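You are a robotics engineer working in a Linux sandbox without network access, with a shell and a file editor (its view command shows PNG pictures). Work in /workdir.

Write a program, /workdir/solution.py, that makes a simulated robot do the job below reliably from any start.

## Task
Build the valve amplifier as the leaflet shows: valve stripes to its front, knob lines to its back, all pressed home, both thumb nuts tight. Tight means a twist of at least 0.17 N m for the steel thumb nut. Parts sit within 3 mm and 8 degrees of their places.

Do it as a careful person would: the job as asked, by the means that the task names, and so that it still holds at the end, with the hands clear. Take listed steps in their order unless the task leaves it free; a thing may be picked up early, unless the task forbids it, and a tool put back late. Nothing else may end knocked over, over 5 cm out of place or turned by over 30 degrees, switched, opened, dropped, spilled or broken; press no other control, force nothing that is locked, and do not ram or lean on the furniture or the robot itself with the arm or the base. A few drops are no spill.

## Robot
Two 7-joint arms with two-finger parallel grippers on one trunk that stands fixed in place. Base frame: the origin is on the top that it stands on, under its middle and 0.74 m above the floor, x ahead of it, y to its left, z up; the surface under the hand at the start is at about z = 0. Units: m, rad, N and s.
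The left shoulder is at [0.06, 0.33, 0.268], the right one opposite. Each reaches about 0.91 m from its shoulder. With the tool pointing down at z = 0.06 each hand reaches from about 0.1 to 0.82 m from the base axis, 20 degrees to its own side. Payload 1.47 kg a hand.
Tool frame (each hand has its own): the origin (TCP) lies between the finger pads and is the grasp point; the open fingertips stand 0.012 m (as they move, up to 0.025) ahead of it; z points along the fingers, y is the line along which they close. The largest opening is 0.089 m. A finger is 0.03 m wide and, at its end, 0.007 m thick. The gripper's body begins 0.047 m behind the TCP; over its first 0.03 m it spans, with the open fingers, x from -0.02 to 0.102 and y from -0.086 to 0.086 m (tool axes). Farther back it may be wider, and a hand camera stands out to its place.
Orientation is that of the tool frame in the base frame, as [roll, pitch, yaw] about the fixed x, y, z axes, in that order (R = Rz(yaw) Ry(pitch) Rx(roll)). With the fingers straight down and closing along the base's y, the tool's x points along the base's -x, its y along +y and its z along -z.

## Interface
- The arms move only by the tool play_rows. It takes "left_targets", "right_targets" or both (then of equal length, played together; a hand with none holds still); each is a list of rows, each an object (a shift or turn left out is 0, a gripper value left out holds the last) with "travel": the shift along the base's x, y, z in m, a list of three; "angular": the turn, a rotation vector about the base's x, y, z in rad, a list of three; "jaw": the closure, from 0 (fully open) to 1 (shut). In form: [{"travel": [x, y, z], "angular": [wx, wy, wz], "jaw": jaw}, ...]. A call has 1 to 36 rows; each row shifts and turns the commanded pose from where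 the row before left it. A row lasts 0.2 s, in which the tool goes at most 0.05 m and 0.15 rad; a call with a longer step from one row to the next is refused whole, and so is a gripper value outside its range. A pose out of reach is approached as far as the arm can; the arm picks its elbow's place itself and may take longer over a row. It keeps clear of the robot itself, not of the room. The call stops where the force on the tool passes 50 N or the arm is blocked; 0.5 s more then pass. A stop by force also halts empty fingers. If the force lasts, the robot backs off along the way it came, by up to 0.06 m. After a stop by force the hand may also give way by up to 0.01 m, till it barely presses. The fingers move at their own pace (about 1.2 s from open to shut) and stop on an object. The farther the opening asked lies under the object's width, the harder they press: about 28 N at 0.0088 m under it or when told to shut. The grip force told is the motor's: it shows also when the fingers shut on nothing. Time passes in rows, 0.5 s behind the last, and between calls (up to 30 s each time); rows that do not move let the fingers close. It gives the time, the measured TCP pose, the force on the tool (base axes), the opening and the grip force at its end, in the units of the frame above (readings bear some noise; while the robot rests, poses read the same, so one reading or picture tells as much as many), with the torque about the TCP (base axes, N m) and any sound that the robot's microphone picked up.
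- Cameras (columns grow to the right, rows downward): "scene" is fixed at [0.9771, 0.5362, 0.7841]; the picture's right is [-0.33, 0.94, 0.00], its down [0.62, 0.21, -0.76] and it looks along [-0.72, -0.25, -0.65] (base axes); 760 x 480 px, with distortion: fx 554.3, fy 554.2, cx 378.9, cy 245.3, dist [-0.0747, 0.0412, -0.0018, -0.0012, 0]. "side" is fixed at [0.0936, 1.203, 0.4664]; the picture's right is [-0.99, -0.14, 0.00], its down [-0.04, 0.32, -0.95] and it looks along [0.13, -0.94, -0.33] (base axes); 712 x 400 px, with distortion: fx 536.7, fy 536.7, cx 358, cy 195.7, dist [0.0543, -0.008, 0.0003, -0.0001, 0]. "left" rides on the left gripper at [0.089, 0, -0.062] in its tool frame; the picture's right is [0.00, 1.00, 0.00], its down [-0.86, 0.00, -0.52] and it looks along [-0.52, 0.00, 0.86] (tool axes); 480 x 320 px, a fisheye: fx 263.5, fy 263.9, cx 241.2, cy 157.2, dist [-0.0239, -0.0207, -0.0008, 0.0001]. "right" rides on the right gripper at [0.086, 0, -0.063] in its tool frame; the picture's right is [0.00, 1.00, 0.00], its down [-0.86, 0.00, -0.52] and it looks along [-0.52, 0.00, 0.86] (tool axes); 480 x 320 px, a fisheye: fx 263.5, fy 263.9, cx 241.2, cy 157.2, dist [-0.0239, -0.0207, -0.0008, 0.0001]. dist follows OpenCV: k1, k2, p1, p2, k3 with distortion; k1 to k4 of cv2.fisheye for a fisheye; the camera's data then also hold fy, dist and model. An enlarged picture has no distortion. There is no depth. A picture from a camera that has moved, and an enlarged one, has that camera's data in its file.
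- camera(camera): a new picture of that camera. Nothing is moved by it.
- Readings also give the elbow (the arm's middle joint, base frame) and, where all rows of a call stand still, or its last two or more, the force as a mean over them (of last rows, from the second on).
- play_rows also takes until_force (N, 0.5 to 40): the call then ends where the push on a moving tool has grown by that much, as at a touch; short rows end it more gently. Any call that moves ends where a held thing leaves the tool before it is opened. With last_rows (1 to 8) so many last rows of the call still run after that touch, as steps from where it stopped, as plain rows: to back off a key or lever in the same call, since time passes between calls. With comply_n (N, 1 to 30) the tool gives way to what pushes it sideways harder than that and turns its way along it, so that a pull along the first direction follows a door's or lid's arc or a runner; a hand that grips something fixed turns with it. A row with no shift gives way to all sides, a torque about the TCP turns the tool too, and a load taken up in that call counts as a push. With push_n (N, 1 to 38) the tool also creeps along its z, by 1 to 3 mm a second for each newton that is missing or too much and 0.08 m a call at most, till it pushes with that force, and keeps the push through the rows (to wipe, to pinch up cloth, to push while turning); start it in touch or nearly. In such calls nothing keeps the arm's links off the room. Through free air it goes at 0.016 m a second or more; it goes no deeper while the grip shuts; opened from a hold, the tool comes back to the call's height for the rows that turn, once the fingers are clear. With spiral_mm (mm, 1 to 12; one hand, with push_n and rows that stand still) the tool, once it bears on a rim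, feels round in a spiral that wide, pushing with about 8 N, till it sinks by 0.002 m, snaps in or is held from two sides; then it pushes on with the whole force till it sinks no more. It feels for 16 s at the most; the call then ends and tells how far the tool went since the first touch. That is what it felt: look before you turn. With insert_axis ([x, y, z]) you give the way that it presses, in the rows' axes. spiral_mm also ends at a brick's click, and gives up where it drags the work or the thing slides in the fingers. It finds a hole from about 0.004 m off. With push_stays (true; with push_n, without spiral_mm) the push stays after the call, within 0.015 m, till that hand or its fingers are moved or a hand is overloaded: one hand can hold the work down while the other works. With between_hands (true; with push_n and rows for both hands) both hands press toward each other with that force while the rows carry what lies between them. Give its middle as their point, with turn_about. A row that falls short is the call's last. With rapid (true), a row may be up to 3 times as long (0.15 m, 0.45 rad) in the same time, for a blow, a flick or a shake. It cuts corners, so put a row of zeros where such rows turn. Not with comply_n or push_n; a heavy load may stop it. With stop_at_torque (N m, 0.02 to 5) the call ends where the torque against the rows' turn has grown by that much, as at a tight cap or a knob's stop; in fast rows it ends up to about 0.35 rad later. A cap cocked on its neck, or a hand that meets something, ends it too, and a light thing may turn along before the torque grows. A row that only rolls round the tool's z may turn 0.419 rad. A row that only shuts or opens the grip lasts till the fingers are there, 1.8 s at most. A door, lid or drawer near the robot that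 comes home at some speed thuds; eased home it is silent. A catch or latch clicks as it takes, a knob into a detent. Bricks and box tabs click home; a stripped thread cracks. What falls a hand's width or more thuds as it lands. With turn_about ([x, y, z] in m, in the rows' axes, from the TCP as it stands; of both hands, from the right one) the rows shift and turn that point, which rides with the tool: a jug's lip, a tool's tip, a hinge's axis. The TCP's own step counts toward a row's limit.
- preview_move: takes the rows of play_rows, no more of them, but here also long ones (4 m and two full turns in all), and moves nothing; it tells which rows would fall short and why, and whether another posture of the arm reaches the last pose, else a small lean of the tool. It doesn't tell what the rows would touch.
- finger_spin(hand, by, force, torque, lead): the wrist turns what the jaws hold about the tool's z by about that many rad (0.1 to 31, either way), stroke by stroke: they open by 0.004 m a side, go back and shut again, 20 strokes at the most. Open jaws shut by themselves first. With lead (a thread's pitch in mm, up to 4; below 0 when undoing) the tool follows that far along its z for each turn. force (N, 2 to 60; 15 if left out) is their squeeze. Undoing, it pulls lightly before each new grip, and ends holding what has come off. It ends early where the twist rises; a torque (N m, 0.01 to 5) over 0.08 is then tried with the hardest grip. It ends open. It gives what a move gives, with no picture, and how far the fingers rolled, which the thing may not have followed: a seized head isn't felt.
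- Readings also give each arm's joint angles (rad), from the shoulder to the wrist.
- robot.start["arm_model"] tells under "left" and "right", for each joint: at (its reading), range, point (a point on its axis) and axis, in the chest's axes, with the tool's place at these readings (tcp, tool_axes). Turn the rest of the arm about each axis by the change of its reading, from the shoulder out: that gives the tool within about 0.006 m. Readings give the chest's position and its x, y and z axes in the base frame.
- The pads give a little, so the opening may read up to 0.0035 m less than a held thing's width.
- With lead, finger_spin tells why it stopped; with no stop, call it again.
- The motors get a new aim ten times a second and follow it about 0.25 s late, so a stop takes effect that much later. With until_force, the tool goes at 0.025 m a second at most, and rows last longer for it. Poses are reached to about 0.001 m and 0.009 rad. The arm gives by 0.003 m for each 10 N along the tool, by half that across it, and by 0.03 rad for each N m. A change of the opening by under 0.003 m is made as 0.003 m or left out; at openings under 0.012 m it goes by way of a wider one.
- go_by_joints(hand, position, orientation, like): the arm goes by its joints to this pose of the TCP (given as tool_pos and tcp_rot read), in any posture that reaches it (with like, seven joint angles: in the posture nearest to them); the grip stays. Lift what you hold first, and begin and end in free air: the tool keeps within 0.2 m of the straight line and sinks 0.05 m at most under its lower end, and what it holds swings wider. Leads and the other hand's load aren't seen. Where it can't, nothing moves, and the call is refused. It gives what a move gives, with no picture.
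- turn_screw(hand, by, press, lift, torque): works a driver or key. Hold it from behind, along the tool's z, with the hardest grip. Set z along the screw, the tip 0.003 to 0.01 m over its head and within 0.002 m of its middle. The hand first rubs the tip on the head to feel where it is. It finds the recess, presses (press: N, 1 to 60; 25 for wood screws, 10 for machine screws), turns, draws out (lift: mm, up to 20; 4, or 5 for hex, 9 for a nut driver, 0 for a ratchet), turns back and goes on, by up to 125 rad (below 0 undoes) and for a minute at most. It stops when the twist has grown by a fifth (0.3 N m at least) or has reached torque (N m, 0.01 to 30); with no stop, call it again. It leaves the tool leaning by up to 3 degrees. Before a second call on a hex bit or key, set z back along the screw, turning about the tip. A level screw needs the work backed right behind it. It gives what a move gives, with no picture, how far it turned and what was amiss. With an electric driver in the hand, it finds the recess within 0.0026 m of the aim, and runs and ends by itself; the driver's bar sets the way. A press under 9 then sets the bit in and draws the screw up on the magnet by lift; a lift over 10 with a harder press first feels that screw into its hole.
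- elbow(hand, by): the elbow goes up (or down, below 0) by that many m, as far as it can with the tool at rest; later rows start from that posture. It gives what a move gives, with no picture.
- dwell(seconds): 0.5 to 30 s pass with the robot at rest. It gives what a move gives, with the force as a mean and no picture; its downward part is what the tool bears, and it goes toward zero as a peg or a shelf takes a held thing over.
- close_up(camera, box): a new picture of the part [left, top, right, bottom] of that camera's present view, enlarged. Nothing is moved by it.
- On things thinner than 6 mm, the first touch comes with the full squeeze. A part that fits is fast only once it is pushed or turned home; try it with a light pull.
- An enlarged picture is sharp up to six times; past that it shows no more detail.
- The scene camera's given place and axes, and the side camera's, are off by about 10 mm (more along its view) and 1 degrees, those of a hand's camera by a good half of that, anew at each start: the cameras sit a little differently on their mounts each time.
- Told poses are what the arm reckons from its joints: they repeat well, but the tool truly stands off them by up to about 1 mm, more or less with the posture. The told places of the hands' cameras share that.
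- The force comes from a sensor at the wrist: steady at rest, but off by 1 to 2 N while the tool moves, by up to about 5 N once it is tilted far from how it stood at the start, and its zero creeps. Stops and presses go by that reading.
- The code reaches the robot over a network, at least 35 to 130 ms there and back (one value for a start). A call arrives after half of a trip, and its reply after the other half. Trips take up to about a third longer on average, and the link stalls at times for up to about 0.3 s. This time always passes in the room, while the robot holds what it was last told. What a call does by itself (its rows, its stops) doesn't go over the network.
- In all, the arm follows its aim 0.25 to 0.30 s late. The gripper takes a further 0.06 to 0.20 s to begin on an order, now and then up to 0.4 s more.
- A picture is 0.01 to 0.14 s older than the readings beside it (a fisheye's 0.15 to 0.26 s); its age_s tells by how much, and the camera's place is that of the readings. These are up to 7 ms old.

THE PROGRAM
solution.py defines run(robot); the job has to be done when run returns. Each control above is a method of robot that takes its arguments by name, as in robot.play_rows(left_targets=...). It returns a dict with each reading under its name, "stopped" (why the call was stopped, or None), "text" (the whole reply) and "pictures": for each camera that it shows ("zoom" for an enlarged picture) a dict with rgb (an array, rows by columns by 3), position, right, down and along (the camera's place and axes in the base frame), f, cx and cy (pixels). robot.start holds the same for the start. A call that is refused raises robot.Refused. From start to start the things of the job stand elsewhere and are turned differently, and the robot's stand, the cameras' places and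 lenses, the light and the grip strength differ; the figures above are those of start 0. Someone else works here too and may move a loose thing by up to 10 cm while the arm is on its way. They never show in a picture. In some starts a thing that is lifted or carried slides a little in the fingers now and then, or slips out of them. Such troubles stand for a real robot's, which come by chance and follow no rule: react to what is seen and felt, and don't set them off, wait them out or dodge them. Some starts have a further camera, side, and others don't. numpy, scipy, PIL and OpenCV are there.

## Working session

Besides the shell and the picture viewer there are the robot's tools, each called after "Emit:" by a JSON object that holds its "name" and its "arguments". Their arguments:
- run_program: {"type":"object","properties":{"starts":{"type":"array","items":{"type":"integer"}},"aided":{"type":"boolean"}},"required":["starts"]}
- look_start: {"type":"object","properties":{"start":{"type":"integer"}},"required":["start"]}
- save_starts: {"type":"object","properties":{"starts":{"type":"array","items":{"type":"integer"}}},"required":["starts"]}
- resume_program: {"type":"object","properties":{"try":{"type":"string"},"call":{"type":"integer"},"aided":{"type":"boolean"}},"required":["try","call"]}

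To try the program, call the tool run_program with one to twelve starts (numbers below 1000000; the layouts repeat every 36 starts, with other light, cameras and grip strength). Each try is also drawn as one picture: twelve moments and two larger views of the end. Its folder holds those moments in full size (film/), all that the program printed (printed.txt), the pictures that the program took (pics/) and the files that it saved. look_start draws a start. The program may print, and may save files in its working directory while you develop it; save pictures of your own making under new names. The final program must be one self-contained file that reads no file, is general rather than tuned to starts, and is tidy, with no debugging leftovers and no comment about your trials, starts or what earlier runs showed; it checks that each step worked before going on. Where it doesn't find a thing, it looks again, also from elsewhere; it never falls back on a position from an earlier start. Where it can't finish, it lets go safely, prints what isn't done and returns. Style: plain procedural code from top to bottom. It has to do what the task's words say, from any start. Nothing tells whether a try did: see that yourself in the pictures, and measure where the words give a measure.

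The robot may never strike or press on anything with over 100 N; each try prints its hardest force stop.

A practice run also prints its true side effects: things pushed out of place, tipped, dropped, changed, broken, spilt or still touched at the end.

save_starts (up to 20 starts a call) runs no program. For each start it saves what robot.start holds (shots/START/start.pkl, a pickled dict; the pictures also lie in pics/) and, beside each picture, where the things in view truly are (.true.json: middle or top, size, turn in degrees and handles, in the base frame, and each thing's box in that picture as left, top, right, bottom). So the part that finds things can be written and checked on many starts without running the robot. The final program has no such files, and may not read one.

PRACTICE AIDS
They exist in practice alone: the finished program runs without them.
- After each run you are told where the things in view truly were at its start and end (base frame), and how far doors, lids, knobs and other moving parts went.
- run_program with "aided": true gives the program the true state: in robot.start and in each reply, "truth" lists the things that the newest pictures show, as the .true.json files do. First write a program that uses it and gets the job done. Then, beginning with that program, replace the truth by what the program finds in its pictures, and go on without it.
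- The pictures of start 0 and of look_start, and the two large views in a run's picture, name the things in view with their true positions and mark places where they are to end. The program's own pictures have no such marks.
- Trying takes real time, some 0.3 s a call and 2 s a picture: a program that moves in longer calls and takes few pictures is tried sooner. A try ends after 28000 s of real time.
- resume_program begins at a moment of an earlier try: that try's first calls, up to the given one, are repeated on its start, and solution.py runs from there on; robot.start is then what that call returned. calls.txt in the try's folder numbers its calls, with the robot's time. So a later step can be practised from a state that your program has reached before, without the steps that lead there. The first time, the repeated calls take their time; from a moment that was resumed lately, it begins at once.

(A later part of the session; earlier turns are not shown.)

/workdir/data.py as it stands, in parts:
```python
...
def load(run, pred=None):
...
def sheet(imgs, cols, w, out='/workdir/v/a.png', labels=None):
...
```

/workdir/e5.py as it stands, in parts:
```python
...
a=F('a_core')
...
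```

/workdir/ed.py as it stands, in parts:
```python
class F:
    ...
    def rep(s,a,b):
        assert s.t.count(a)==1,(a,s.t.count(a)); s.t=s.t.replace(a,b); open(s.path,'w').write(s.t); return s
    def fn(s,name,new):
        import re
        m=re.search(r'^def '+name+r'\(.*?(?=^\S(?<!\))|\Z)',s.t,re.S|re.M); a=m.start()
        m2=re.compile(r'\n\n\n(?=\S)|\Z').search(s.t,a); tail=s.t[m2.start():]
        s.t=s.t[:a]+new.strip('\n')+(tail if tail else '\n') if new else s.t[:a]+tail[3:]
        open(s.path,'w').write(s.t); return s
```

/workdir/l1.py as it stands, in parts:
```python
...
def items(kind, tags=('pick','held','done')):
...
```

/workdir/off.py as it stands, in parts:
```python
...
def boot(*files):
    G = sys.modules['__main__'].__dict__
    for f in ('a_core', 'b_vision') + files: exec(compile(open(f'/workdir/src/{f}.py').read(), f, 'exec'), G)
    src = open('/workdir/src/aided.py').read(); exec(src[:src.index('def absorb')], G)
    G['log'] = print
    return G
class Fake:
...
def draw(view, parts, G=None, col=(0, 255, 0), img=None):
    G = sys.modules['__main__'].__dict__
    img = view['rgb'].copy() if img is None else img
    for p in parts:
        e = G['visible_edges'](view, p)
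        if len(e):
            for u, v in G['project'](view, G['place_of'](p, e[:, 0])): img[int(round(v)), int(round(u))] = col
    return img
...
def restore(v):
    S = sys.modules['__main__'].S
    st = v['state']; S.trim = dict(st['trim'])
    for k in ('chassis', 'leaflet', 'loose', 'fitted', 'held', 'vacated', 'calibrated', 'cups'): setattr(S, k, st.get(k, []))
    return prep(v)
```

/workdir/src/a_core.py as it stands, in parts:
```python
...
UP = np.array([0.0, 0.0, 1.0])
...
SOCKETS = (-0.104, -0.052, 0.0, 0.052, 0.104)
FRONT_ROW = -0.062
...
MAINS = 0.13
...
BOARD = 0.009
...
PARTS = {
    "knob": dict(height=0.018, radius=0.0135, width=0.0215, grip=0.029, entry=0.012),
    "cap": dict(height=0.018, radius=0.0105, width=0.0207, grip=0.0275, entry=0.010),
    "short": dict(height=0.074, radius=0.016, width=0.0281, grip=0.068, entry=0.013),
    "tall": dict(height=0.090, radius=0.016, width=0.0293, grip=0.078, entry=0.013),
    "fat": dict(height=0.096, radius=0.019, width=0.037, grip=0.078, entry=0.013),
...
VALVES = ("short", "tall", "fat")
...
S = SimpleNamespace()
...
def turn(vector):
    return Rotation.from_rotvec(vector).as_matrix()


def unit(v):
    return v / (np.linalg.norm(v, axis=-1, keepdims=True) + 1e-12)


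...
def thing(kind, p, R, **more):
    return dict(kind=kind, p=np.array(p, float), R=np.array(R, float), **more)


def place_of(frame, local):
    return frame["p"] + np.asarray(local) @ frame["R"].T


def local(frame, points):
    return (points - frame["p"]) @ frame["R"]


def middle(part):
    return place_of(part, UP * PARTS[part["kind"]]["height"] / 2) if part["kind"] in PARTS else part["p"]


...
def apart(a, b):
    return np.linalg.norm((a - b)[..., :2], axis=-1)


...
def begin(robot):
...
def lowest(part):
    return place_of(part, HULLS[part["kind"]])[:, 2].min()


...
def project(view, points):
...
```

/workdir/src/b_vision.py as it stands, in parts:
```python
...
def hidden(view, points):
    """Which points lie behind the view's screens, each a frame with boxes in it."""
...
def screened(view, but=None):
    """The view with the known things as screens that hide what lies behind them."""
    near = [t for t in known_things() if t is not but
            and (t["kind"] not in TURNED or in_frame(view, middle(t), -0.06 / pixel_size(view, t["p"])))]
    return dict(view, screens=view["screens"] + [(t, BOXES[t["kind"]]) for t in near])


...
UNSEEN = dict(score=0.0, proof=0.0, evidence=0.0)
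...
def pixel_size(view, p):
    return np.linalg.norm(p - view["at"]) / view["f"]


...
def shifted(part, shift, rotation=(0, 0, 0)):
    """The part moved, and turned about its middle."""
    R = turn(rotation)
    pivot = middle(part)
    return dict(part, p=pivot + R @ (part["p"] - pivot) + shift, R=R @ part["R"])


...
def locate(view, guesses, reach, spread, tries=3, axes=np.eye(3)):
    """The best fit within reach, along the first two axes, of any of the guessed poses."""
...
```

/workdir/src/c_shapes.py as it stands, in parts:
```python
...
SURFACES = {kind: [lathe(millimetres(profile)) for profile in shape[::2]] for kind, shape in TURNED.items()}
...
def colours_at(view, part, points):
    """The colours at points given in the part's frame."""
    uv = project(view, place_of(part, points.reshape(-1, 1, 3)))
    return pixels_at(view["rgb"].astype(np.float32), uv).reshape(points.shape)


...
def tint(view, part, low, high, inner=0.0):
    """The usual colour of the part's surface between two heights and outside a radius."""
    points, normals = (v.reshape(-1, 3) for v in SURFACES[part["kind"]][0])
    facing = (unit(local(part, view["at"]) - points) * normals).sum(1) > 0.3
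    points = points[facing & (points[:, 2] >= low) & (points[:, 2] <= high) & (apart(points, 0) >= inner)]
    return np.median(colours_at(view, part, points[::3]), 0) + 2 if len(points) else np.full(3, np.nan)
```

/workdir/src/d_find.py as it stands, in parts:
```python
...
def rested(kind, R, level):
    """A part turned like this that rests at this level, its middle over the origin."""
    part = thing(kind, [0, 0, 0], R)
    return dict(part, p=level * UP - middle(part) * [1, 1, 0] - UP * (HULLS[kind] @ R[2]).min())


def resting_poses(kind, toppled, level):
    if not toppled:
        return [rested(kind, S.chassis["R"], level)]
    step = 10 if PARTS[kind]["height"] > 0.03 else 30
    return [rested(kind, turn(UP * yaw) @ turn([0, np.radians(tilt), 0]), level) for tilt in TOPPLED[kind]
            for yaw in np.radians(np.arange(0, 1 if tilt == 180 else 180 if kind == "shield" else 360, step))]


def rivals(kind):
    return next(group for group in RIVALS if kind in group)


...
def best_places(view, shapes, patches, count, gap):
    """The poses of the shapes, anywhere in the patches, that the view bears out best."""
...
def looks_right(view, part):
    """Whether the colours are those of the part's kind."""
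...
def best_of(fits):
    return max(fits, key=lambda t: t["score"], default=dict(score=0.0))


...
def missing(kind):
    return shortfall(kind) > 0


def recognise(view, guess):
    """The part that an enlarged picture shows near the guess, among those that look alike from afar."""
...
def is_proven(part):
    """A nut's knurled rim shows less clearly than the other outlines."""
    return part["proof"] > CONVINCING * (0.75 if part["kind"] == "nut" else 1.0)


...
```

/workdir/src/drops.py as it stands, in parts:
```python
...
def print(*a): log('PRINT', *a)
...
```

```bash
cd /workdir && f(){ grep -v '^\[[0-9]*s c[0-9]*\]  \.' runs/025_start$1/log.txt | grep -v 'CHASSIS\|  mark\|  grasp' | sed 's/ yaw [-0-9.]* truetilt/ tt/' | cut -c1-150 | awk "/$2/{f=1} f{print} /$3/{if(f)exit}"; }; f 237 'DONE first short' 'DONE first shield'; echo; f 238 'shield: DROPPED' 'DONE first shield' | grep -v 'cup sc' | head -50
```

```text
[1029s c562] DONE first short valve snap
[1029s c562]   HOLD left [0.3629, 0.6843, 0.0346] psi 92 lean -0.60 w 0.038 mid [-0.008, -0.0, 0.017] stand 0.0
[1042s c566] RECOGNISE shield T 0.48 [0.363, 0.669, 0.025] -> shield sc 0.53/0.43 at [0.3621, 0.6679, 0.0225] yaw 4 tilt 90 ERR [-0.9, 0.9, -0.5] tt 9
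[1042s c566] EXAMINE shield sc 0.53/0.44 at [0.362, 0.668, 0.0226] yaw 4 tilt 90 ERR [-1.0, 1.0, -0.4] tt 90
[1048s c570]   HOLD left [0.3619, 0.6736, 0.0334] psi 92 lean -0.60 w 0.038 mid [0.001, 0.0, 0.012] stand 0.0
[1075s c581] LOAD shield sc 0.00/0.00 at [0.3002, -0.0887, 0.0793] yaw -150 tilt 2 ERR [0.2, 0.3, -0.7] tt 1 in tool [-28.3921, -0.0872, 30.4826]
[1088s c589] RECOGNISE shield  0.00 [0.301, -0.089, 0.042] -> shield sc 0.50/0.48 at [0.3296, -0.0673, 0.0265] yaw 53 tilt 89 ERR [0.6, 1.7, -2.5] tt 
[1088s c589] PRINT first shield: the shield is not what it seemed from afar
[1092s c591]   HOLD left [0.3339, -0.0635, 0.0368] psi 42 lean -0.60 w 0.038 mid [0.001, -0.0, 0.012] stand 0.0
[1105s c595] EXAMINE shield sc 0.60/0.59 at [0.3277, -0.0686, 0.0281] yaw 72 tilt 90 ERR [-1.3, 0.4, -0.9] tt 90
[1111s c599]   HOLD left [0.3312, -0.0655, 0.0388] psi 41 lean -0.48 w 0.038 mid [0.001, -0.0, 0.012] stand 0.0
[1140s c610] LOAD shield sc 0.00/0.00 at [0.2202, -0.0297, 0.0817] yaw 161 tilt 0 ERR [0.2, 0.3, -0.3] tt 1 in tool [-29.0872, -0.1898, 26.5091]
[1156s c618] RECOGNISE shield  0.00 [0.22, -0.03, 0.042] -> shield sc 0.67/0.61 at [0.2186, -0.0294, 0.0419] yaw -101 tilt 0 ERR [-1.4, 0.6, -0.1] tt 
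[1156s c618] EXAMINE shield sc 0.66/0.61 at [0.2184, -0.0294, 0.042] yaw -101 tilt 0 ERR [-1.6, 0.6, -0.0] tt 0
[1180s c629] PRINT first shield: DROPPED
[1196s c640] RECOGNISE shield T 0.88 [0.181, -0.0, 0.025] -> short sc 0.21/0.13 at [0.199, 0.0031, 0.0224] yaw -26 tilt 87 ERR [-106.0, -292.9, -67.6]
[1196s c641] RECOGNISE shield T 0.87 [0.228, 0.003, 0.024] -> shield sc 0.35/0.24 at [0.2119, 0.005, 0.0267] yaw 1 tilt 86 ERR [-1.1, -2.0, 0.7] tt 10
[1204s c644] RECOGNISE shield T 0.35 [0.212, 0.005, 0.027] -> shield sc 0.57/0.45 at [0.212, 0.0063, 0.0234] yaw -144 tilt 103 ERR [-1.0, -0.7, -2.6] 
[1204s c644]   HOLD left [0.2106, 0.0032, 0.0328] psi 246 lean -0.34 w 0.038 mid [-0.0, -0.0, 0.01] stand 0.0
[1218s c648] RECOGNISE shield T 0.57 [0.212, 0.006, 0.023] -> shield sc 0.43/0.26 at [0.2145, 0.0127, 0.0181] yaw -158 tilt 92 ERR [1.5, 5.7, -7.9] tt
[1218s c648] EXAMINE shield sc 0.68/0.60 at [0.2126, 0.0072, 0.0255] yaw -146 tilt 102 ERR [-0.4, 0.2, -0.5] tt 102
[1225s c652]   HOLD left [0.2114, 0.0044, 0.0346] psi 246 lean -0.34 w 0.038 mid [0.0, -0.0, 0.01] stand 0.0
[1255s c663] LOAD shield sc 0.00/0.00 at [0.328, -0.0695, 0.0802] yaw -112 tilt 1 ERR [0.0, -0.5, -1.8] tt 180 in tool [-30.1607, -0.0295, 29.2704]
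[1273s c671] RECOGNISE shield  0.00 [0.328, -0.069, 0.041] -> shield sc 0.66/0.59 at [0.3279, -0.0681, 0.0417] yaw -101 tilt 0 ERR [-0.1, 0.9, -0.3] t
[1273s c671] EXAMINE shield sc 0.66/0.60 at [0.3279, -0.0679, 0.042] yaw -101 tilt 0 ERR [-0.1, 1.1, -0.0] tt 180
[1292s c678] LOAD shield sc 0.00/0.00 at [0.3034, 0.2971, 0.1796] yaw -101 tilt 1 ERR [-0.6, 1.1, -0.4] tt 180 in tool [3.9089, 0.4803, 52.9981]
[1305s c685] SEAT shield sc 0.61/0.50 at [0.3038, 0.2951, 0.0845] yaw -101 tilt 1 ERR [-0.2, 0.1, -0.5] tt 180 MISS [0.8, -0.7, -0.5] skew 0.0
[1305s c685] DONE first shield 

[640s c354] PRINT first shield: DROPPED
[656s c365] RECOGNISE shield  1.19 [0.374, 0.36, 0.037] -> tall sc 0.27/0.12 at [0.3594, 0.3502, 0.0242] yaw -167 tilt 87 ERR [-0.6, -149.8, -30.8] tt
[656s c366] RECOGNISE shield T 0.96 [0.369, 0.382, 0.025] -> shield sc 0.31/0.23 at [0.3678, 0.3773, 0.0222] yaw -85 tilt 100 ERR [0.8, -2.7, -12.8] t
[670s c372] RECOGNISE shield  0.91 [0.376, 0.34, 0.085] -> fat sc 0.17/0.10 at [0.3797, 0.3302, 0.0735] yaw -124 tilt 86 ERR [89.7, -124.8, 15.5] tt 0
[674s c374] RECOGNISE shield T 0.90 [0.309, 0.149, 0.072] -> short sc 0.27/0.14 at [0.3119, 0.1436, 0.0676] yaw -1 tilt 89 ERR [-13.1, -150.4, -22.4] 
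[679s c380] RECOGNISE shield T 1.02 [0.389, 0.389, 0.024] -> tall sc 0.24/0.17 at [0.3719, 0.3822, 0.0226] yaw 85 tilt 95 ERR [11.9, -117.8, -32.4] tt
[686s c382] RECOGNISE shield  0.94 [0.372, 0.41, 0.038] -> short sc 0.25/0.07 at [0.3651, 0.3863, 0.0223] yaw -167 tilt 92 ERR [40.1, 92.3, -67.7] tt 
[686s c383] RECOGNISE shield T 0.89 [0.41, 0.379, 0.025] -> shield sc 0.19/0.12 at [0.3951, 0.3709, 0.0247] yaw 179 tilt 97 ERR [28.1, -9.1, -10.3] tt
[686s c384] RECOGNISE shield  0.87 [0.417, 0.403, 0.038] -> shield sc 0.24/0.15 at [0.4039, 0.3944, 0.0247] yaw 179 tilt 94 ERR [36.9, 14.4, -10.3] tt
[702s c391] RECOGNISE shield T 0.68 [0.343, 0.047, 0.071] -> shield sc 0.27/0.22 at [0.3286, 0.0379, 0.0704] yaw 154 tilt 86 ERR [-38.4, -342.1, 35.4]
[708s c393] RECOGNISE shield T 0.27 [0.329, 0.038, 0.07] -> shield sc 0.25/0.10 at [0.3486, 0.036, 0.0719] yaw -89 tilt 99 ERR [-18.4, -344.0, 36.9] t
[717s c397] RECOGNISE shield T 0.61 [0.225, -0.034, 0.025] -> shield sc 0.30/0.20 at [0.2027, -0.0437, 0.0248] yaw 47 tilt 87 ERR [-164.3, -423.7, -10
[722s c399] RECOGNISE shield T 0.30 [0.203, -0.044, 0.025] -> shield sc 0.22/0.14 at [0.1939, -0.0309, 0.0245] yaw -88 tilt 93 ERR [-173.1, -410.9, -1
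[726s c401] RECOGNISE shield T 0.60 [0.416, -0.065, 0.025] -> shield sc 0.19/0.09 at [0.436, -0.0738, 0.0242] yaw -179 tilt 98 ERR [69.0, -453.8, -10.
[752s c419] RECOGNISE shield T 0.68 [0.309, -0.112, 0.025] -> short sc 0.15/0.05 at [0.3143, -0.1249, 0.0231] yaw 90 tilt 94 ERR [-10.7, -418.9, -66.9
[756s c421] RECOGNISE shield T 0.68 [0.188, -0.114, 0.023] -> shield sc 0.31/0.23 at [0.2006, -0.1213, 0.0248] yaw -91 tilt 90 ERR [-166.4, -501.3, -1
[761s c423] RECOGNISE shield T 0.31 [0.201, -0.121, 0.025] -> shield sc 0.20/0.10 at [0.1939, -0.1024, 0.0239] yaw -102 tilt 91 ERR [-173.1, -482.4, -
[765s c425] RECOGNISE shield T 0.68 [0.429, -0.11, 0.025] -> shield sc 0.27/0.16 at [0.4366, -0.1218, 0.0243] yaw -159 tilt 97 ERR [69.6, -501.8, -10.
[765s c426] RECOGNISE shield  0.66 [0.42, -0.087, 0.038] -> shield sc 0.18/0.09 at [0.4367, -0.0858, 0.0245] yaw -168 tilt 99 ERR [69.7, -465.8, -10.5
[778s c435] RECOGNISE shield T 0.79 [0.222, -0.186, 0.022] -> shield sc 0.31/0.05 at [0.2076, -0.1803, 0.0206] yaw 97 tilt 87 ERR [-159.4, -560.3, -14
[787s c439] RECOGNISE shield T 0.62 [0.375, -0.225, 0.025] -> shield sc 0.27/0.02 at [0.3648, -0.2418, 0.0241] yaw 44 tilt 86 ERR [-2.2, -621.8, -10.9
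[791s c441] RECOGNISE shield T 0.58 [0.224, -0.126, 0.025] -> shield sc 0.19/0.03 at [0.2174, -0.1121, 0.0248] yaw 90 tilt 77 ERR [-149.6, -492.1, -10
[801s c449] RECOGNISE shield T 0.72 [0.375, -0.382, 0.025] -> short sc 0.22/0.01 at [0.374, -0.3865, 0.0204] yaw 82 tilt 104 ERR [49.0, -680.5, -69.6]
[801s c450] RECOGNISE shield T 0.63 [0.379, -0.412, 0.025] -> shield sc 0.23/0.02 at [0.3703, -0.3943, 0.027] yaw 90 tilt 84 ERR [3.3, -774.3, -8.0] t
[801s c451] RECOGNISE shield T 0.53 [0.43, -0.421, 0.024] -> shield sc 0.21/0.01 at [0.4348, -0.429, 0.026] yaw 89 tilt 87 ERR [67.8, -809.0, -9.0] tt
[814s c456] RECOGNISE shield  0.71 [0.241, 0.463, 0.037] -> shield sc 0.28/0.07 at [0.2498, 0.4422, 0.0244] yaw -180 tilt 91 ERR [-117.2, 62.2, -10.6]
[836s c465] RECOGNISE shield  0.47 [0.237, 0.43, 0.038] -> shield sc 0.30/0.09 at [0.2499, 0.4398, 0.0244] yaw 1 tilt 90 ERR [-117.1, 59.8, -10.6] tt 
[844s c469] RECOGNISE shield  0.45 [0.505, 0.563, 0.038] -> shield sc 0.55/0.48 at [0.5251, 0.5376, 0.0339] yaw -103 tilt 0 ERR [0.1, 0.6, 0.9] tt 0
[847s c471] RECOGNISE shield  0.44 [0.435, 0.644, 0.037] -> shield sc 0.21/0.02 at [0.4277, 0.6581, 0.0244] yaw -90 tilt 95 ERR [-97.3, 121.1, -8.6] t
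[874s c477] RECOGNISE shield T 0.77 [0.317, -0.336, 0.024] -> shield sc 0.20/0.09 at [0.3168, -0.3359, 0.022] yaw -26 tilt 90 ERR [-50.2, -715.9, -13.
[874s c478] RECOGNISE shield T 0.74 [0.347, -0.347, 0.024] -> shield sc 0.32/0.09 at [0.3313, -0.3628, 0.0259] yaw -165 tilt 93 ERR [-35.7, -742.8, -9
[874s c480] RECOGNISE shield T 0.72 [0.363, -0.348, 0.024] -> shield sc 0.25/0.01 at [0.3801, -0.3668, 0.0245] yaw -4 tilt 95 ERR [13.1, -746.8, -10.5
[874s c481] RECOGNISE shield T 0.72 [0.391, -0.364, 0.025] -> fat sc 0.25/0.07 at [0.4017, -0.3762, 0.0294] yaw 1 tilt 84 ERR [111.7, -831.2, -28.6] t
[888s c486] RECOGNISE shield T 0.69 [0.376, 0.679, 0.024] -> shield sc 0.17/0.02 at [0.3897, 0.6657, 0.0249] yaw 75 tilt 90 ERR [-135.3, 128.7, -8.1] 
[895s c490] RECOGNISE shield T 0.68 [0.32, -0.357, 0.023] -> shield sc 0.30/0.09 at [0.3313, -0.3628, 0.0274] yaw -106 tilt 95 ERR [-35.7, -742.8, -7.
[904s c495] RECOGNISE shield T 0.68 [0.345, 0.383, 0.024] -> short sc 0.26/0.02 at [0.359, 0.374, 0.0247] yaw -152 tilt 91 ERR [34.0, 80.0, -65.3] tt 
[909s c498] RECOGNISE shield T 0.66 [0.403, -0.23, 0.025] -> shield sc 0.20/0.02 at [0.3986, -0.2297, 0.028] yaw -90 tilt 98 ERR [31.6, -609.7, -7.0] 
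[922s c502] RECOGNISE shield  0.58 [0.525, 0.537, 0.033] -> shield sc 0.64/0.57 at [0.5241, 0.5364, 0.032] yaw -103 tilt 0 ERR [-0.9, -0.6, -1.0] tt 0
[922s c502] EXAMINE shield sc 0.64/0.55 at [0.5241, 0.5357, 0.033] yaw -103 tilt 0 ERR [-0.9, -1.3, -0.0] tt 0
[937s c509] LOAD shield sc 0.00/0.00 at [0.3249, 0.2967, 0.1808] yaw -103 tilt 1 ERR [-0.1, 1.7, -0.2] tt 0 in tool [3.8707, 0.2727, 54.1215]
[951s c516] SEAT shield sc 0.63/0.51 at [0.324, 0.2955, 0.0846] yaw -103 tilt 0 ERR [-1.0, 1.5, -0.4] tt 0 MISS [0.3, -0.5, -0.4] skew -0.0
[951s c516] DONE first shield 
```

```bash
cd /workdir && cp -r src old/src_025 && cat ed.py && cat > tmp_ed.py <<'E'
from ed import F
d=F('d_find')
d.rep('''# How far the axis of a part that has toppled leans when it has come to rest, in degrees.
TOPPLED = {"knob": (100, 180), "cap": (90, 125), "nut": (52, 90, 180), "shield": (90,), "guard": (),
           "short": (92,), "tall": (92,), "fat": (85,)}
''','''# How far the axis of a part that has toppled leans, in degrees: on level ground, and propped on an edge.
TOPPLED = {"knob": (100, 180), "cap": (90, 125, 180), "nut": (52, 90, 180), "shield": (90,),
           "short": (92,), "tall": (92,), "fat": (85,)}
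PROPPED = {kind: (25, 70, 115, 155) if PARTS[kind]["height"] < 0.03 else (70, 110) for kind in TOPPLED}
''')
d.rep('''# A band of the surface (from, to, outside a radius), and its least and most red : green, blue : green and brightness.
COLOURS = {
    "knob": ((0.0, 0.018, 0.003), (0.95, 0.6, 0.7), (1.33, 0.92, 9.0)),
    "cap": ((0.01, 0.0165, 0.0), (2.0, 0.0, 0.0), (99.0, 9.0, 9.0)),
    "nut": ((0.004, 0.017, 0.005), (0.88, 0.65, 0.45), (1.35, 1.15, 9.0)),
    "shield": ((0.0, 0.066, 0.019), (0.88, 0.55, 0.45), (1.45, 1.15, 9.0)),
    **{kind: ((PARTS[kind]["height"] - 0.009, 0.1, 0.0), (0.88, 0.58, 0.2), (1.38, 1.15, 0.95)) for kind in VALVES},
}
''','''# Bands of the surface (two heights, two radii), and the least and most red : green, blue : green and brightness.
COLOURS = {
    "knob": ([(0, 0.018, 0.003, 1)], (0.95, 0.6, 0.7), (1.33, 0.92, 9.0)),
    "cap": ([(0.01, 0.0165, 0, 1), (0, 0, 0, 0.003)], (2.0, 0.0, 0.0), (99.0, 9.0, 9.0)),
    "nut": ([(0.004, 0.017, 0.005, 1)], (0.88, 0.65, 0.45), (1.35, 1.15, 9.0)),
    "shield": ([(0, 0.066, 0.019, 1)], (0.88, 0.55, 0.45), (1.45, 1.15, 9.0)),
    **{kind: ([(PARTS[kind]["height"] - 0.009, 1, 0, 1)], (0.88, 0.58, 0.2), (1.38, 1.15, 0.95)) for kind in VALVES},
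}
''')
d.fn('resting_poses','''def resting_poses(kind, tilts, level):
    """The part with its axis leaning by each of the tilts, all round; upright if there are none."""
    if not tilts:
        return [rested(kind, S.chassis["R"], level)]
    step = 10 if PARTS[kind]["height"] > 0.03 else 30
    return [rested(kind, turn(UP * yaw) @ turn([0, np.radians(tilt), 0]), level) for tilt in tilts
            for yaw in np.radians(np.arange(0, 1 if tilt == 180 else 180 if kind == "shield" else 360, step))]
''')
d.rep('''    band, least, most = COLOURS[part["kind"]]
    red, green, blue = tint(view, part, *band)
    colour = np.array([red / green, blue / green, green / max(np.median(view["rgb"][::8, ::8]), 65)])
    return bool(((colour > least) & (colour < most)).all())
''','''    bands, least, most = COLOURS[part["kind"]]
    red, green, blue = np.transpose([tint(view, part, *band) for band in bands])
    colours = np.c_[red / green, blue / green, green / max(np.median(view["rgb"][::8, ::8]), 65)]
    return bool(((colours > least) & (colours < most)).all(1).any())
''')
d.rep('resting_poses(kind, toppled, level), patches, 12','resting_poses(kind, TOPPLED[kind] * toppled, level), patches, 12')
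d.rep('''    """Whether a known part, or the mains switch, is in that place already."""''','''    """Whether a known part, a socket or the mains switch is in that place already."""''')
d.rep('''    if apart(middle(part), place_of(S.chassis, [MAINS, FRONT_ROW, 0])) < 0.018 and middle(part)[2] < 0.1:
        return True
''','''    fixtures = place_of(S.chassis, [[MAINS, FRONT_ROW, 0.065]] + [[x, 0, 0.06] for x in SOCKETS])
    if PARTS[part["kind"]]["height"] < 0.03 and cdist(fixtures, [middle(part)]).min() < 0.018:
        return True
''')
d.fn('recognise','''def recognise(view, guess):
    """The part that an enlarged picture shows near the guess, among those that look alike from afar."""
    level, ray = guess["level"], middle(guess) - view["at"]

    def in_line(shape, point):
        return shifted(shape, (view["at"] + ray * (point - view["at"])[2] / ray[2]) * [1, 1, 0])

    def sighting(kind, tilts):
        guesses = [in_line(shape, middle(shape)) for shape in resting_poses(kind, tilts, level)]
        seen = locate(view, guesses, 0.018, [0.003, 0.003, 0.0015] + [0.15 * bool(tilts)] * 3)
        if abs(lowest(seen) - level) > 0.01 or not looks_right(view, seen):
            return dict(seen, **UNSEEN)
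        odds = (1.0 if kind == guess["kind"] or missing(kind) else 0.65) * (1.5 if abs(seen["R"][2, 2]) > 0.97 else 1.0)
        return dict(seen, level=level, evidence=seen["evidence"] * odds)

    cup = locate(view, [in_line(thing("cup", UP * BOARD, np.eye(3)), UP * 0.02)], 0.018, [0.003, 0.003, 0.0015, 0, 0, 0])
    fits = [sighting(kind, tilts) for kind in rivals(guess["kind"]) for tilts in ((), TOPPLED[kind])]
    if 0.25 < best_of(fits)["score"] < 0.5:
        fits += [sighting(kind, PROPPED[kind]) for kind in rivals(guess["kind"]) if kind == guess["kind"] or missing(kind)]
    return max(fits + [dict(cup, proof=0.0, evidence=1.5 * cup["evidence"])], key=lambda t: t["evidence"])
''')
c=F('c_shapes')
c.fn('tint','''def tint(view, part, low, high, inner, outer):
    """The usual colour of the part's surface between two heights and two radii."""
    points, normals = (v.reshape(-1, 3) for v in SURFACES[part["kind"]][0])
    facing = (unit(local(part, view["at"]) - points) * normals).sum(1) > 0.3
    z, r = points[:, 2], apart(points, 0)
    points = points[facing & (z >= low) & (z <= high) & (r >= inner) & (r <= outer)]
    return np.median(colours_at(view, part, points[::3]), 0) + 2 if len(points) else np.full(3, np.nan)
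''')
c.rep('''    "knob": ([(0, 0), (0, 13.4), (3, 13.4), (3.3, 11.4), (17.8, 10.8), (17.8, 0)], [(0, 13.4), (3, 13.4), (17.8, 10.8)]),
''','''    "knob": ([(0, 0), (0, 13.4), (3, 13.4), (3.3, 11.4), (17.8, 10.8), (17.8, 0)],
             [(0, 3.2), (0, 13.4), (3, 13.4), (17.8, 10.8)]),
''')
c.rep('[(0, 10.5), (8.8, 10.5), (8.8, 9.4), (17.6, 4.9)]','[(0, 5.7), (0, 10.5), (8.8, 10.5), (8.8, 9.4), (17.6, 4.9)]')
E
python tmp_ed.py; cat k5.py; grep -n 'resting_poses\|tint(' src/*.py
```

```text
class F:
    def __init__(s,name): s.path='/workdir/src/'+name+'.py'; s.t=open(s.path).read()
    def rep(s,a,b):
        assert s.t.count(a)==1,(a,s.t.count(a)); s.t=s.t.replace(a,b); open(s.path,'w').write(s.t); return s
    def fn(s,name,new):
        import re
        m=re.search(r'^def '+name+r'\(.*?(?=^\S(?<!\))|\Z)',s.t,re.S|re.M); a=m.start()
        m2=re.compile(r'\n\n\n(?=\S)|\Z').search(s.t,a); tail=s.t[m2.start():]
        s.t=s.t[:a]+new.strip('\n')+(tail if tail else '\n') if new else s.t[:a]+tail[3:]
        open(s.path,'w').write(s.t); return s
from off import *
import os
boot('c_shapes','d_find','e_work')
# all close pictures of nuts/knobs/caps that are not upright in truth, plus some upright
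out=[]
for d in sorted(glob.glob('runs/024_start*'))+['runs/023_start172']:
    run=os.path.basename(d); begin(Fake(run))
    for v in load(run,lambda d:d['stack'] and d['stack'][-1] in('look_at','examine','size_up','inspect_load') and d['state']['calibrated'] and d['truth']):
        v=restore(v)
        for t in v['truth']:
            k={'steel thumb nut':'nut','cream knob':'knob','red lamp cap':'cap'}.get(t['name'])
            if k and np.linalg.norm(project(v,np.array(t['centre']))-240)<110 and not(v['stack'][-1]=='inspect_load' and t['tilt']<20):
                out.append((v,k,np.array(t['centre']),t['tilt'],t['yaw']))
pickle.dump(out,open('k5.pkl','wb'))
import collections
print(collections.Counter((k,round(t/10)*10) for _,k,_,t,_ in out))
ims=[];lab=[]
for v,k,c,tilt,yaw in out:
    if k=='nut' and tilt>150:
        R=turn([np.pi,0,0]); g=thing('nut',c+UP*.0085,R); s=locate(v,[g],.004,[.002,.002,.001,.02,.02,0])
        u=locate(v,[thing('nut',c-UP*.013,np.eye(3))],.004,[.002,.002,.001,.02,.02,0])
        im=draw(v,[s]); a,b=project(v,c).astype(int); r=int(.02/pixel_size(v,c)); ims.append(im[max(b-r,0):b+r,max(a-r,0):a+r]); lab.append('%s %d\n%.2f %.0f up %.2f %.0f'%(v['run'][-3:],v['call'],s['score'],s['evidence'],u['score'],u['evidence']))
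sheet(ims[:15],5,260,labels=lab)
src/c_shapes.py:113:def tint(view, part, low, high, inner, outer):
src/d_find.py:28:def resting_poses(kind, tilts, level):
src/d_find.py:112:    red, green, blue = np.transpose([tint(view, part, *band) for band in bands])
src/d_find.py:123:            for guess in best_places(view, resting_poses(kind, TOPPLED[kind] * toppled, level), patches, 12, 0.012):
src/d_find.py:289:        guesses = [in_line(shape, middle(shape)) for shape in resting_poses(kind, tilts, level)]
```

```bash
cd /workdir && cat > k5.py <<'E'
from off import *
import os
boot('c_shapes','d_find','e_work')
out=[]
NM={'steel thumb nut':'nut','cream knob':'knob','red lamp cap':'cap','valve shield':'shield','short valve':'short','tall valve':'tall','fat valve':'fat'}
for d in sorted(glob.glob('runs/02[45]_start*'))+['runs/023_start172']:
    run=os.path.basename(d); begin(Fake(run))
    for v in load(run,lambda d:d['stack'] and d['stack'][-1] in('look_at','examine') and d['state']['calibrated'] and d['truth']):
        v=restore(v)
        for t in v['truth']:
            k=NM.get(t['name'])
            if k and np.linalg.norm(project(v,np.array(t['centre']))-240)<70 and t['centre'][2]<.06 and (t['tilt']>10 or v['call']%4==0):
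                out.append((v,k,np.array(t['centre']),t['tilt'],t['yaw']))
pickle.dump(out,open('k5.pkl','wb'))
import collections
print(sorted(collections.Counter((k,round(t/10)*10) for _,k,_,t,_ in out).items()))
E
cat > k7.py <<'E'
from off import *
boot('c_shapes','d_find','e_work')
D=pickle.load(open('k5.pkl','rb'))
n=0;t0=time.time();last=None
for v,k,c,tilt,yaw in D[int(sys.argv[1])::2]:
    if v['run']!=last: begin(Fake(v['run'])); last=v['run']
    v=restore(v); S.loose=[t for t in S.loose if np.linalg.norm(middle(t)-c)>.02]
    level=.005
    s=recognise(screened(v),dict(rested(k,np.eye(3),level),level=level,p=np.r_[c[:2],c[2]-PARTS[k]['height']/2]))
    t=np.degrees(np.arccos(np.clip(s['R'][2,2],-1,1))); n+=1
    if k=='shield': t,tilt=min(t,180-t),min(tilt,180-tilt)
    bad=s['kind']!=k or abs(t-tilt)>15 or not is_proven(s)
    if bad or 15<tilt<75 or tilt>110: print(v['run'][-3:],v['call'],v['stack'][-1][:4],k,'true',tilt,'->',s['kind'],'%.0f %.2f/%.2f'%(t,s['score'],s['proof']),((middle(s)-c)*1000).round(),'BAD'*bool(bad))
print(n,(time.time()-t0)/n)
E
export OMP_NUM_THREADS=1; python k5.py; (python k7.py 0 >o0.txt & python k7.py 1 >o1.txt; wait); sort o0.txt o1.txt
```

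```text
[(('cap', 0), 12), (('cap', 90), 10), (('cap', 180), 7), (('fat', 0), 5), (('knob', 0), 23), (('knob', 20), 3), (('knob', 30), 3), (('knob', 100), 2), (('knob', 180), 3), (('nut', 0), 19), (('nut', 10), 2), (('nut', 50), 3), (('nut', 90), 24), (('nut', 160), 4), (('nut', 180), 24), (('shield', 0), 8), (('shield', 50), 2), (('shield', 80), 1), (('shield', 90), 9), (('shield', 100), 2), (('shield', 180), 1), (('short', 0), 8), (('short', 90), 6), (('short', 100), 1), (('tall', 0), 4)]
172 1181 look nut true 90 -> knob 100 0.23/0.17 [ 1. -1. -2.] BAD
172 1186 exam nut true 90 -> knob 0 0.00/0.00 [18. -0. -8.] BAD
172 1368 look nut true 90 -> nut 0 0.23/0.11 [ 1. -2. -9.] BAD
172 1373 exam nut true 90 -> knob 0 0.00/0.00 [ 5.  4. -8.] BAD
172 396 exam nut true 90 -> knob 0 0.00/0.00 [ 2.  1. -8.] BAD
172 608 look nut true 90 -> nut 55 0.36/0.09 [14.  2. -2.] BAD
172 613 exam nut true 90 -> knob 0 0.00/0.00 [ 3.  6. -8.] BAD
172 655 look nut true 90 -> cup 0 0.21/0.00 [ -3.  -2. -12.] BAD
172 818 look nut true 90 -> nut 56 0.36/0.17 [13. -5. -2.] BAD
172 828 exam nut true 90 -> knob 0 0.00/0.00 [-3. -3. -8.] BAD
172 984 look nut true 90 -> knob 107 0.26/0.19 [-2. -1. -2.] BAD
172 989 exam nut true 90 -> knob 0 0.00/0.00 [18.  2. -8.] BAD
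176 105 look nut true 180 -> nut 178 0.48/0.40 [-0. -1.  4.] 
176 107 look nut true 180 -> nut 179 0.55/0.46 [2. 0. 2.] 
176 109 exam nut true 180 -> nut 178 0.55/0.53 [1. 0. 0.] 
176 189 look nut true 180 -> nut 178 0.40/0.32 [ 1.  1. -3.] 
176 191 look nut true 180 -> nut 175 0.53/0.50 [ 0.  3. -5.] 
176 193 exam nut true 180 -> nut 176 0.53/0.45 [ 0.  2. -2.] 
177 137 look nut true 157 -> nut 156 0.52/0.46 [-1. -2.  4.] 
177 143 look nut true 157 -> nut 155 0.50/0.45 [2. 2. 4.] 
177 145 look nut true 157 -> nut 174 0.38/0.35 [ 3. -2. -1.] BAD
177 213 exam nut true 157 -> nut 160 0.51/0.45 [-1.  0. -0.] 
177 235 look nut true 50 -> nut 48 0.37/0.30 [-1.  3.  7.] 
177 238 look nut true 50 -> nut 52 0.41/0.37 [-3.  0.  5.] 
177 242 exam nut true 50 -> nut 118 0.39/0.26 [-1.  5.  8.] BAD
180 194 look nut true 180 -> nut 176 0.39/0.35 [ 1.  2. -5.] 
180 196 look nut true 180 -> nut 177 0.53/0.44 [-0.  1. -2.] 
180 198 exam nut true 180 -> nut 178 0.46/0.42 [ 1.  1. -1.] 
180 205 exam nut true 180 -> nut 177 0.46/0.43 [-0. -0. -0.] 
202 191 look nut true 180 -> nut 173 0.43/0.39 [-2.  1. -4.] 
202 193 look nut true 180 -> nut 178 0.56/0.47 [-0. -0. -2.] 
202 195 exam nut true 180 -> nut 177 0.48/0.33 [ 1.  1. -2.] 
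202 202 exam nut true 180 -> nut 179 0.38/0.32 [ 0.  1. -1.] 
232 140 look nut true 180 -> nut 179 0.42/0.33 [-1. -3.  3.] 
232 142 look nut true 180 -> nut 177 0.51/0.41 [ 3. -1.  4.] 
232 203 exam nut true 180 -> nut 178 0.51/0.40 [-0.  1. -0.] 
232 210 exam nut true 180 -> nut 178 0.48/0.35 [-1.  1.  0.] 
232 230 look nut true 180 -> nut 179 0.43/0.34 [-2. -3.  3.] 
232 232 look nut true 180 -> nut 179 0.53/0.49 [ 3. -1.  4.] 
232 234 exam nut true 180 -> nut 177 0.58/0.55 [-1. -1. -0.] 
232 241 exam nut true 180 -> nut 178 0.46/0.32 [-2.  0.  0.] 
233 305 look nut true 180 -> nut 178 0.45/0.36 [ 1. -3.  4.] 
234 371 look nut true 90 -> nut 21 0.26/0.14 [-1. -1. -5.] BAD
234 422 look short true 93 -> short 70 0.44/0.24 [1. 2. 7.] BAD
235 110 look knob true 27 -> knob 29 0.70/0.64 [1. 1. 2.] 
235 112 look knob true 27 -> knob 25 0.67/0.64 [ 0.  1. -0.] 
235 199 look knob true 180 -> knob 179 0.75/0.73 [-0.  1. -4.] 
235 276 look knob true 180 -> knob 177 0.69/0.61 [-2.  2. -5.] 
235 277 look knob true 27 -> knob 29 0.68/0.58 [ 1. -0.  2.] 
236 239 look knob true 180 -> knob 180 0.75/0.72 [ 0.  2. -3.] 
237 111 look knob true 21 -> knob 23 0.67/0.60 [ 0. -0.  3.] 
237 366 look knob true 21 -> knob 23 0.65/0.58 [0. 0. 3.] 
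237 368 look knob true 21 -> knob 22 0.60/0.54 [ 0. -0.  0.] 
237 391 look cap true 180 -> cap 175 0.67/0.55 [-1.  2. -6.] 
237 393 look cap true 180 -> cap 175 0.68/0.60 [-1. -0. -4.] 
237 426 look cap true 180 -> cap 176 0.67/0.57 [-1.  2. -6.] 
237 428 look cap true 180 -> cap 175 0.67/0.60 [-1. -1. -4.] 
237 456 look cap true 180 -> cap 176 0.65/0.54 [-1.  2. -6.] 
237 458 look cap true 180 -> cap 175 0.67/0.59 [-2. -0. -4.] 
237 460 look nut true 180 -> nut 179 0.61/0.58 [-1. -0. -4.] 
237 505 look short true 93 -> short 94 0.56/0.20 [ 0. -1. -2.] BAD
237 589 exam shield true 90 -> shield 87 0.45/0.12 [ 2.  2. -4.] BAD
237 595 exam cap true 180 -> knob 0 0.00/0.00 [-6. -5. -4.] BAD
237 648 exam shield true 78 -> shield 72 0.47/0.29 [-2. -3.  4.] BAD
238 366 look shield true 52 -> short 88 0.21/0.11 [ -7. -15. -12.] BAD
238 368 look shield true 52 -> shield 84 0.25/0.18 [-8. -2. -9.] BAD
93 0.8365594930546258
93 0.8515820836508146
```

```bash
cd /workdir && cat > k8.py <<'E'
from data import *
A=load('023_start172',lambda d:d['call'] in (396,608,613,1181))+load('024_start177',lambda d:d['call'] in (242,))+load('025_start234',lambda d:d['call'] in (371,422))+load('025_start237',lambda d:d['call'] in (505,589,595))+load('025_start238',lambda d:d['call'] in (366,368))
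sheet([a['rgb'] for a in A],4,380,labels=[a['run'][-3:]+' %d'%a['call'] for a in A])
E
python k8.py
```

```text
(no output)
```

View /workdir/v/a.png

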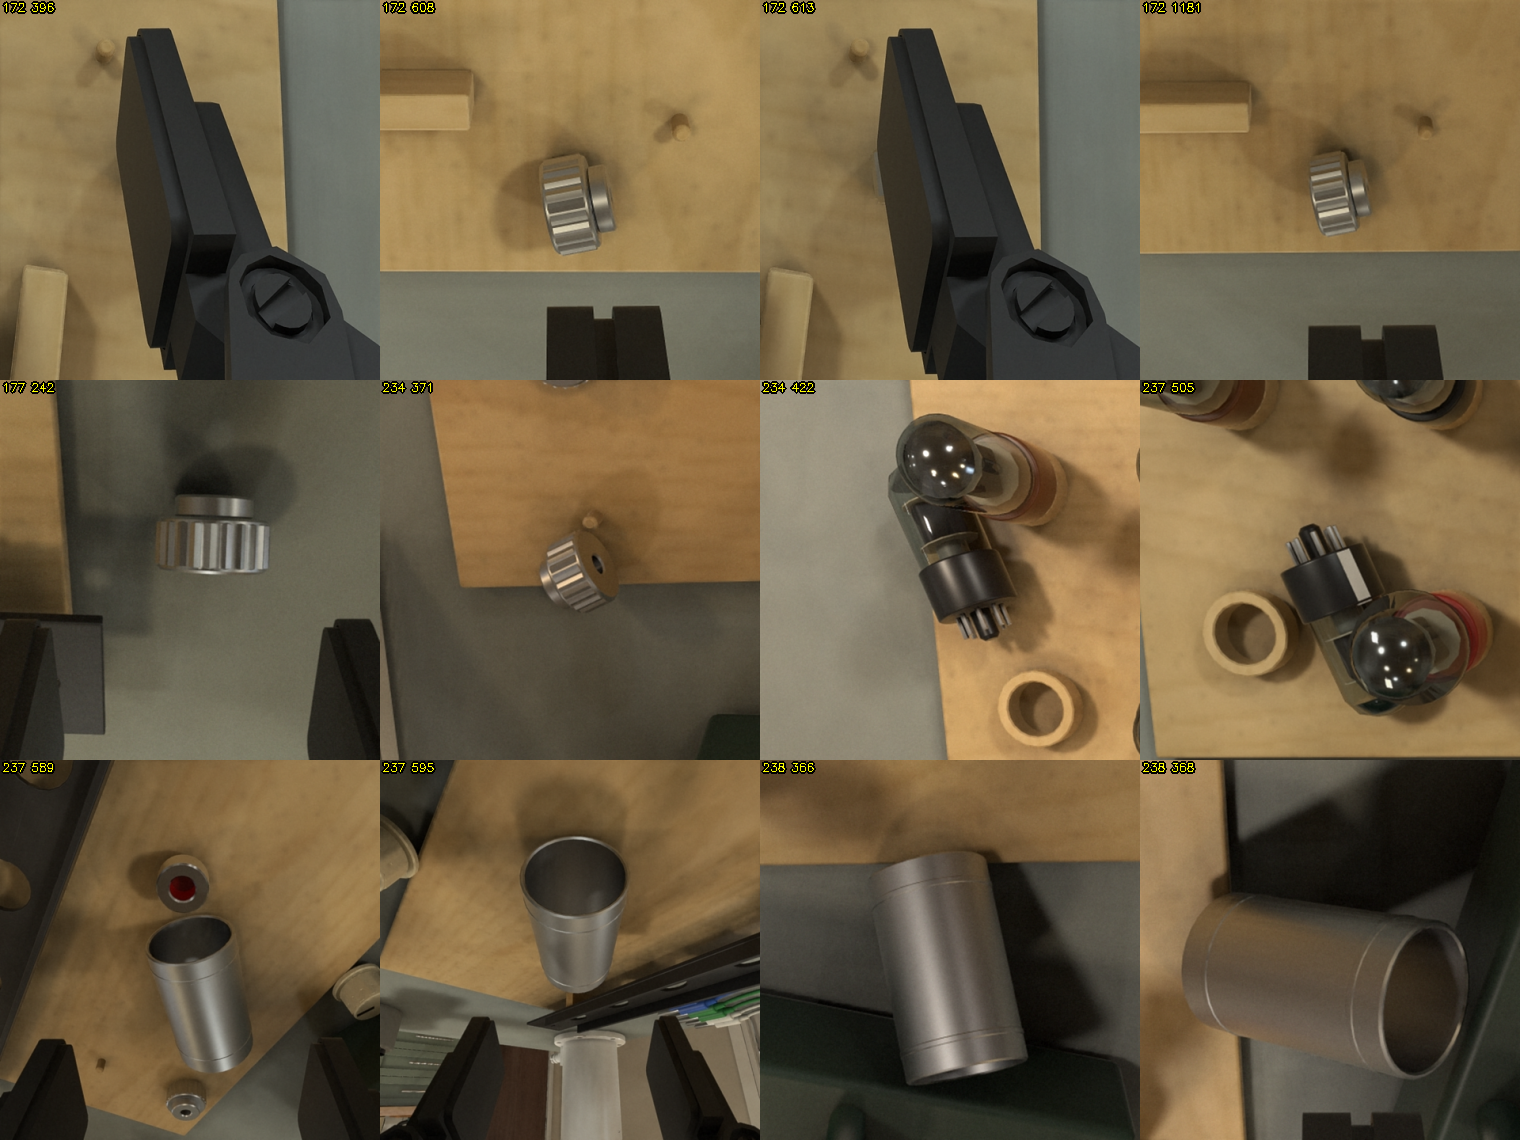

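```bash
cd /workdir && cat > k10.py <<'E'
from off import *
boot('c_shapes','d_find','e_work')
D=[d for d in pickle.load(open('k5.pkl','rb')) if d[1]=='nut' and 30<d[3]<120]
ims=[];lab=[];last=None
for v,k,c,tilt,yaw in D:
    if v['run']!=last: begin(Fake(v['run'])); last=v['run']
    v=restore(v)
    if hidden(v,c[None])[0]: continue
    G=[thing('nut',[0,0,0],turn(UP*a)@turn([0,np.radians(tilt),0])) for a in np.radians(np.arange(0,360,5))]
    G=[shifted(g,c-middle(g)) for g in G]
    s=locate(v,G,.004,[.001,.001,.001,.05,.05,.05],10)
    im=draw(v,[s]); a,b=project(v,c).astype(int); r=int(.02/pixel_size(v,c)); ims.append(im[max(b-r,0):b+r,max(a-r,0):a+r]); lab.append('%s %d\n%.2f %.2f %.0f'%(v['run'][-3:],v['call'],s['score'],s['proof'],s['evidence']))
sheet(ims[:24],6,250,labels=lab)
E
python k10.py
```

```text
(no output)
```

View /workdir/v/a.png

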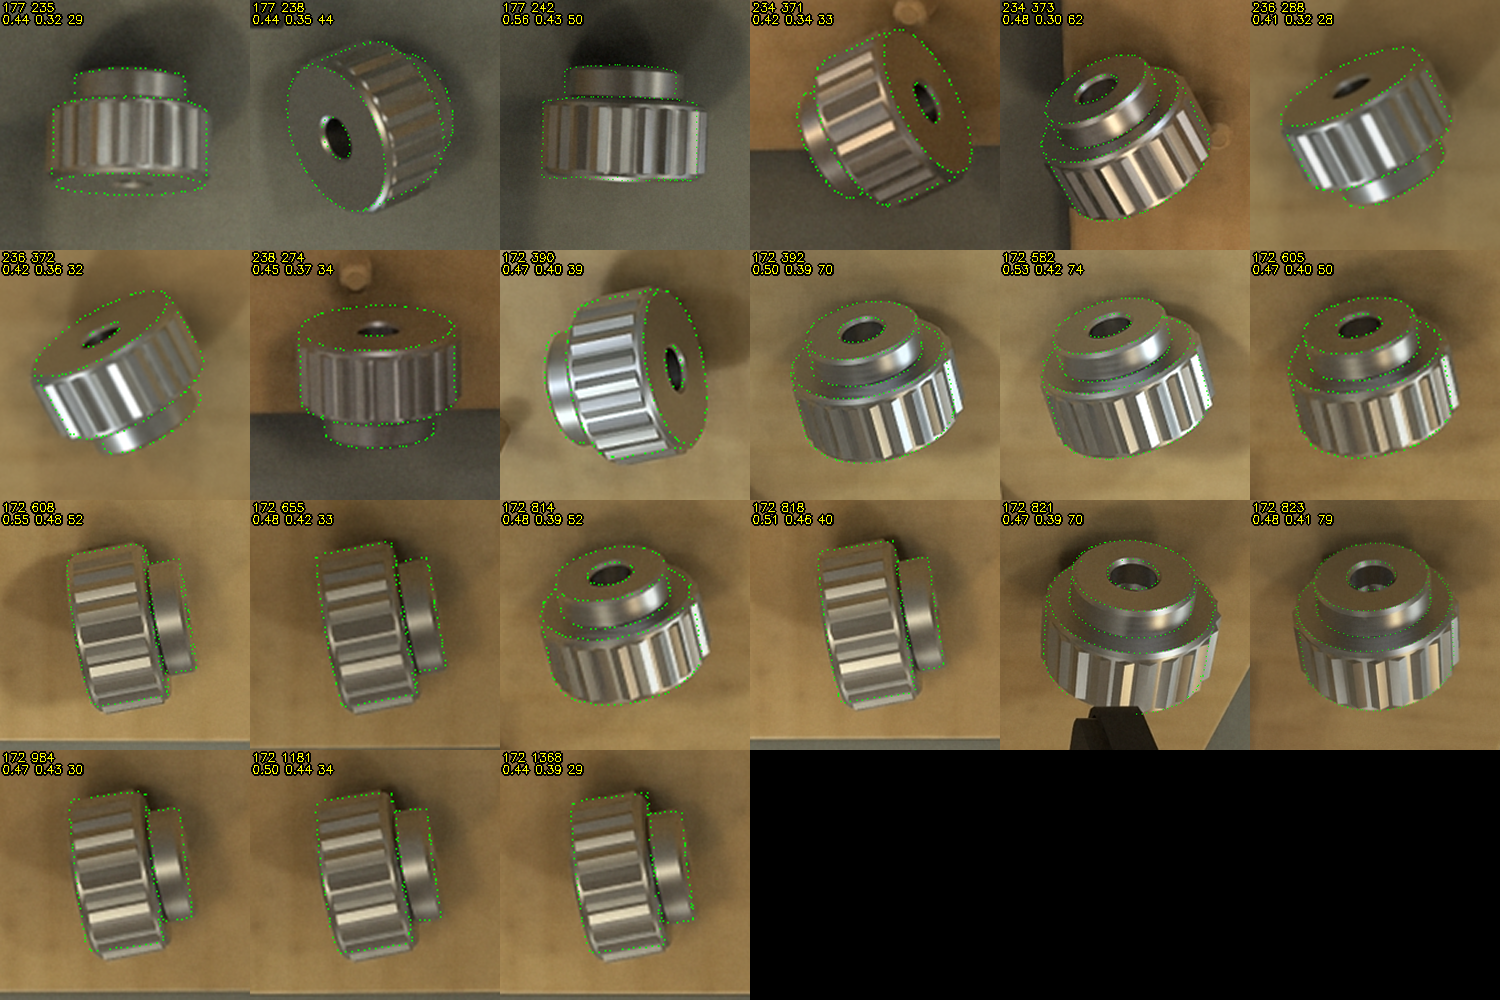

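```bash
cd /workdir && cat > tmp_ed.py <<'E'
from ed import F
d=F('d_find')
d.rep('''def resting_poses(kind, tilts, level):''','''def resting_poses(kind, tilts, level, step):''')
d.rep('''    step = 10 if PARTS[kind]["height"] > 0.03 else 30
''','''    step = 10 if PARTS[kind]["height"] > 0.03 else step
''')
d.rep('''            for guess in best_places(view, resting_poses(kind, TOPPLED[kind] * toppled, level), patches, 12, 0.012):
''','''            shapes = resting_poses(kind, TOPPLED[kind] * toppled, level, 30)
            for guess in best_places(view, shapes, patches, 12, 0.012):
''')
d.rep('resting_poses(kind, tilts, level)]','resting_poses(kind, tilts, level, 15)]')
d.rep('''[0.15 * bool(tilts)] * 3)''','''[0.15 * bool(tilts)] * 3, 10 if tilts else 3)''')
d.rep('else (70, 110) for','else (50, 70, 110) for')
E
python tmp_ed.py; sed -i 's/    v=restore(v); S.loose/    v=restore(v)\n    if hidden(v,c[None])[0]: continue\n    S.loose/; s/if bad or 15<tilt<75 or tilt>110:/if bad:/' k7.py; export OMP_NUM_THREADS=1; (python k7.py 0 >o0.txt & python k7.py 1 >o1.txt; wait); sort o0.txt o1.txt
```

```text
177 145 look nut true 157 -> nut 174 0.38/0.35 [ 3. -2. -1.] BAD
177 242 exam nut true 50 -> nut 118 0.39/0.26 [-1.  5.  8.] BAD
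234 371 look nut true 90 -> nut 157 0.26/0.21 [-0.  2. -5.] BAD
234 422 look short true 93 -> short 70 0.44/0.24 [1. 2. 7.] BAD
237 505 look short true 93 -> short 94 0.56/0.20 [ 0. -1. -2.] BAD
237 589 exam shield true 90 -> shield 87 0.45/0.12 [ 2.  2. -4.] BAD
237 595 exam cap true 180 -> knob 95 0.50/0.04 [ 1. -4.  3.] BAD
238 366 look shield true 52 -> shield 65 0.37/0.25 [-0.  3. -3.] BAD
238 368 look shield true 52 -> shield 65 0.27/0.23 [-17.   3.  -0.] BAD
87 1.6477879381727898
93 1.6380565551019484
```

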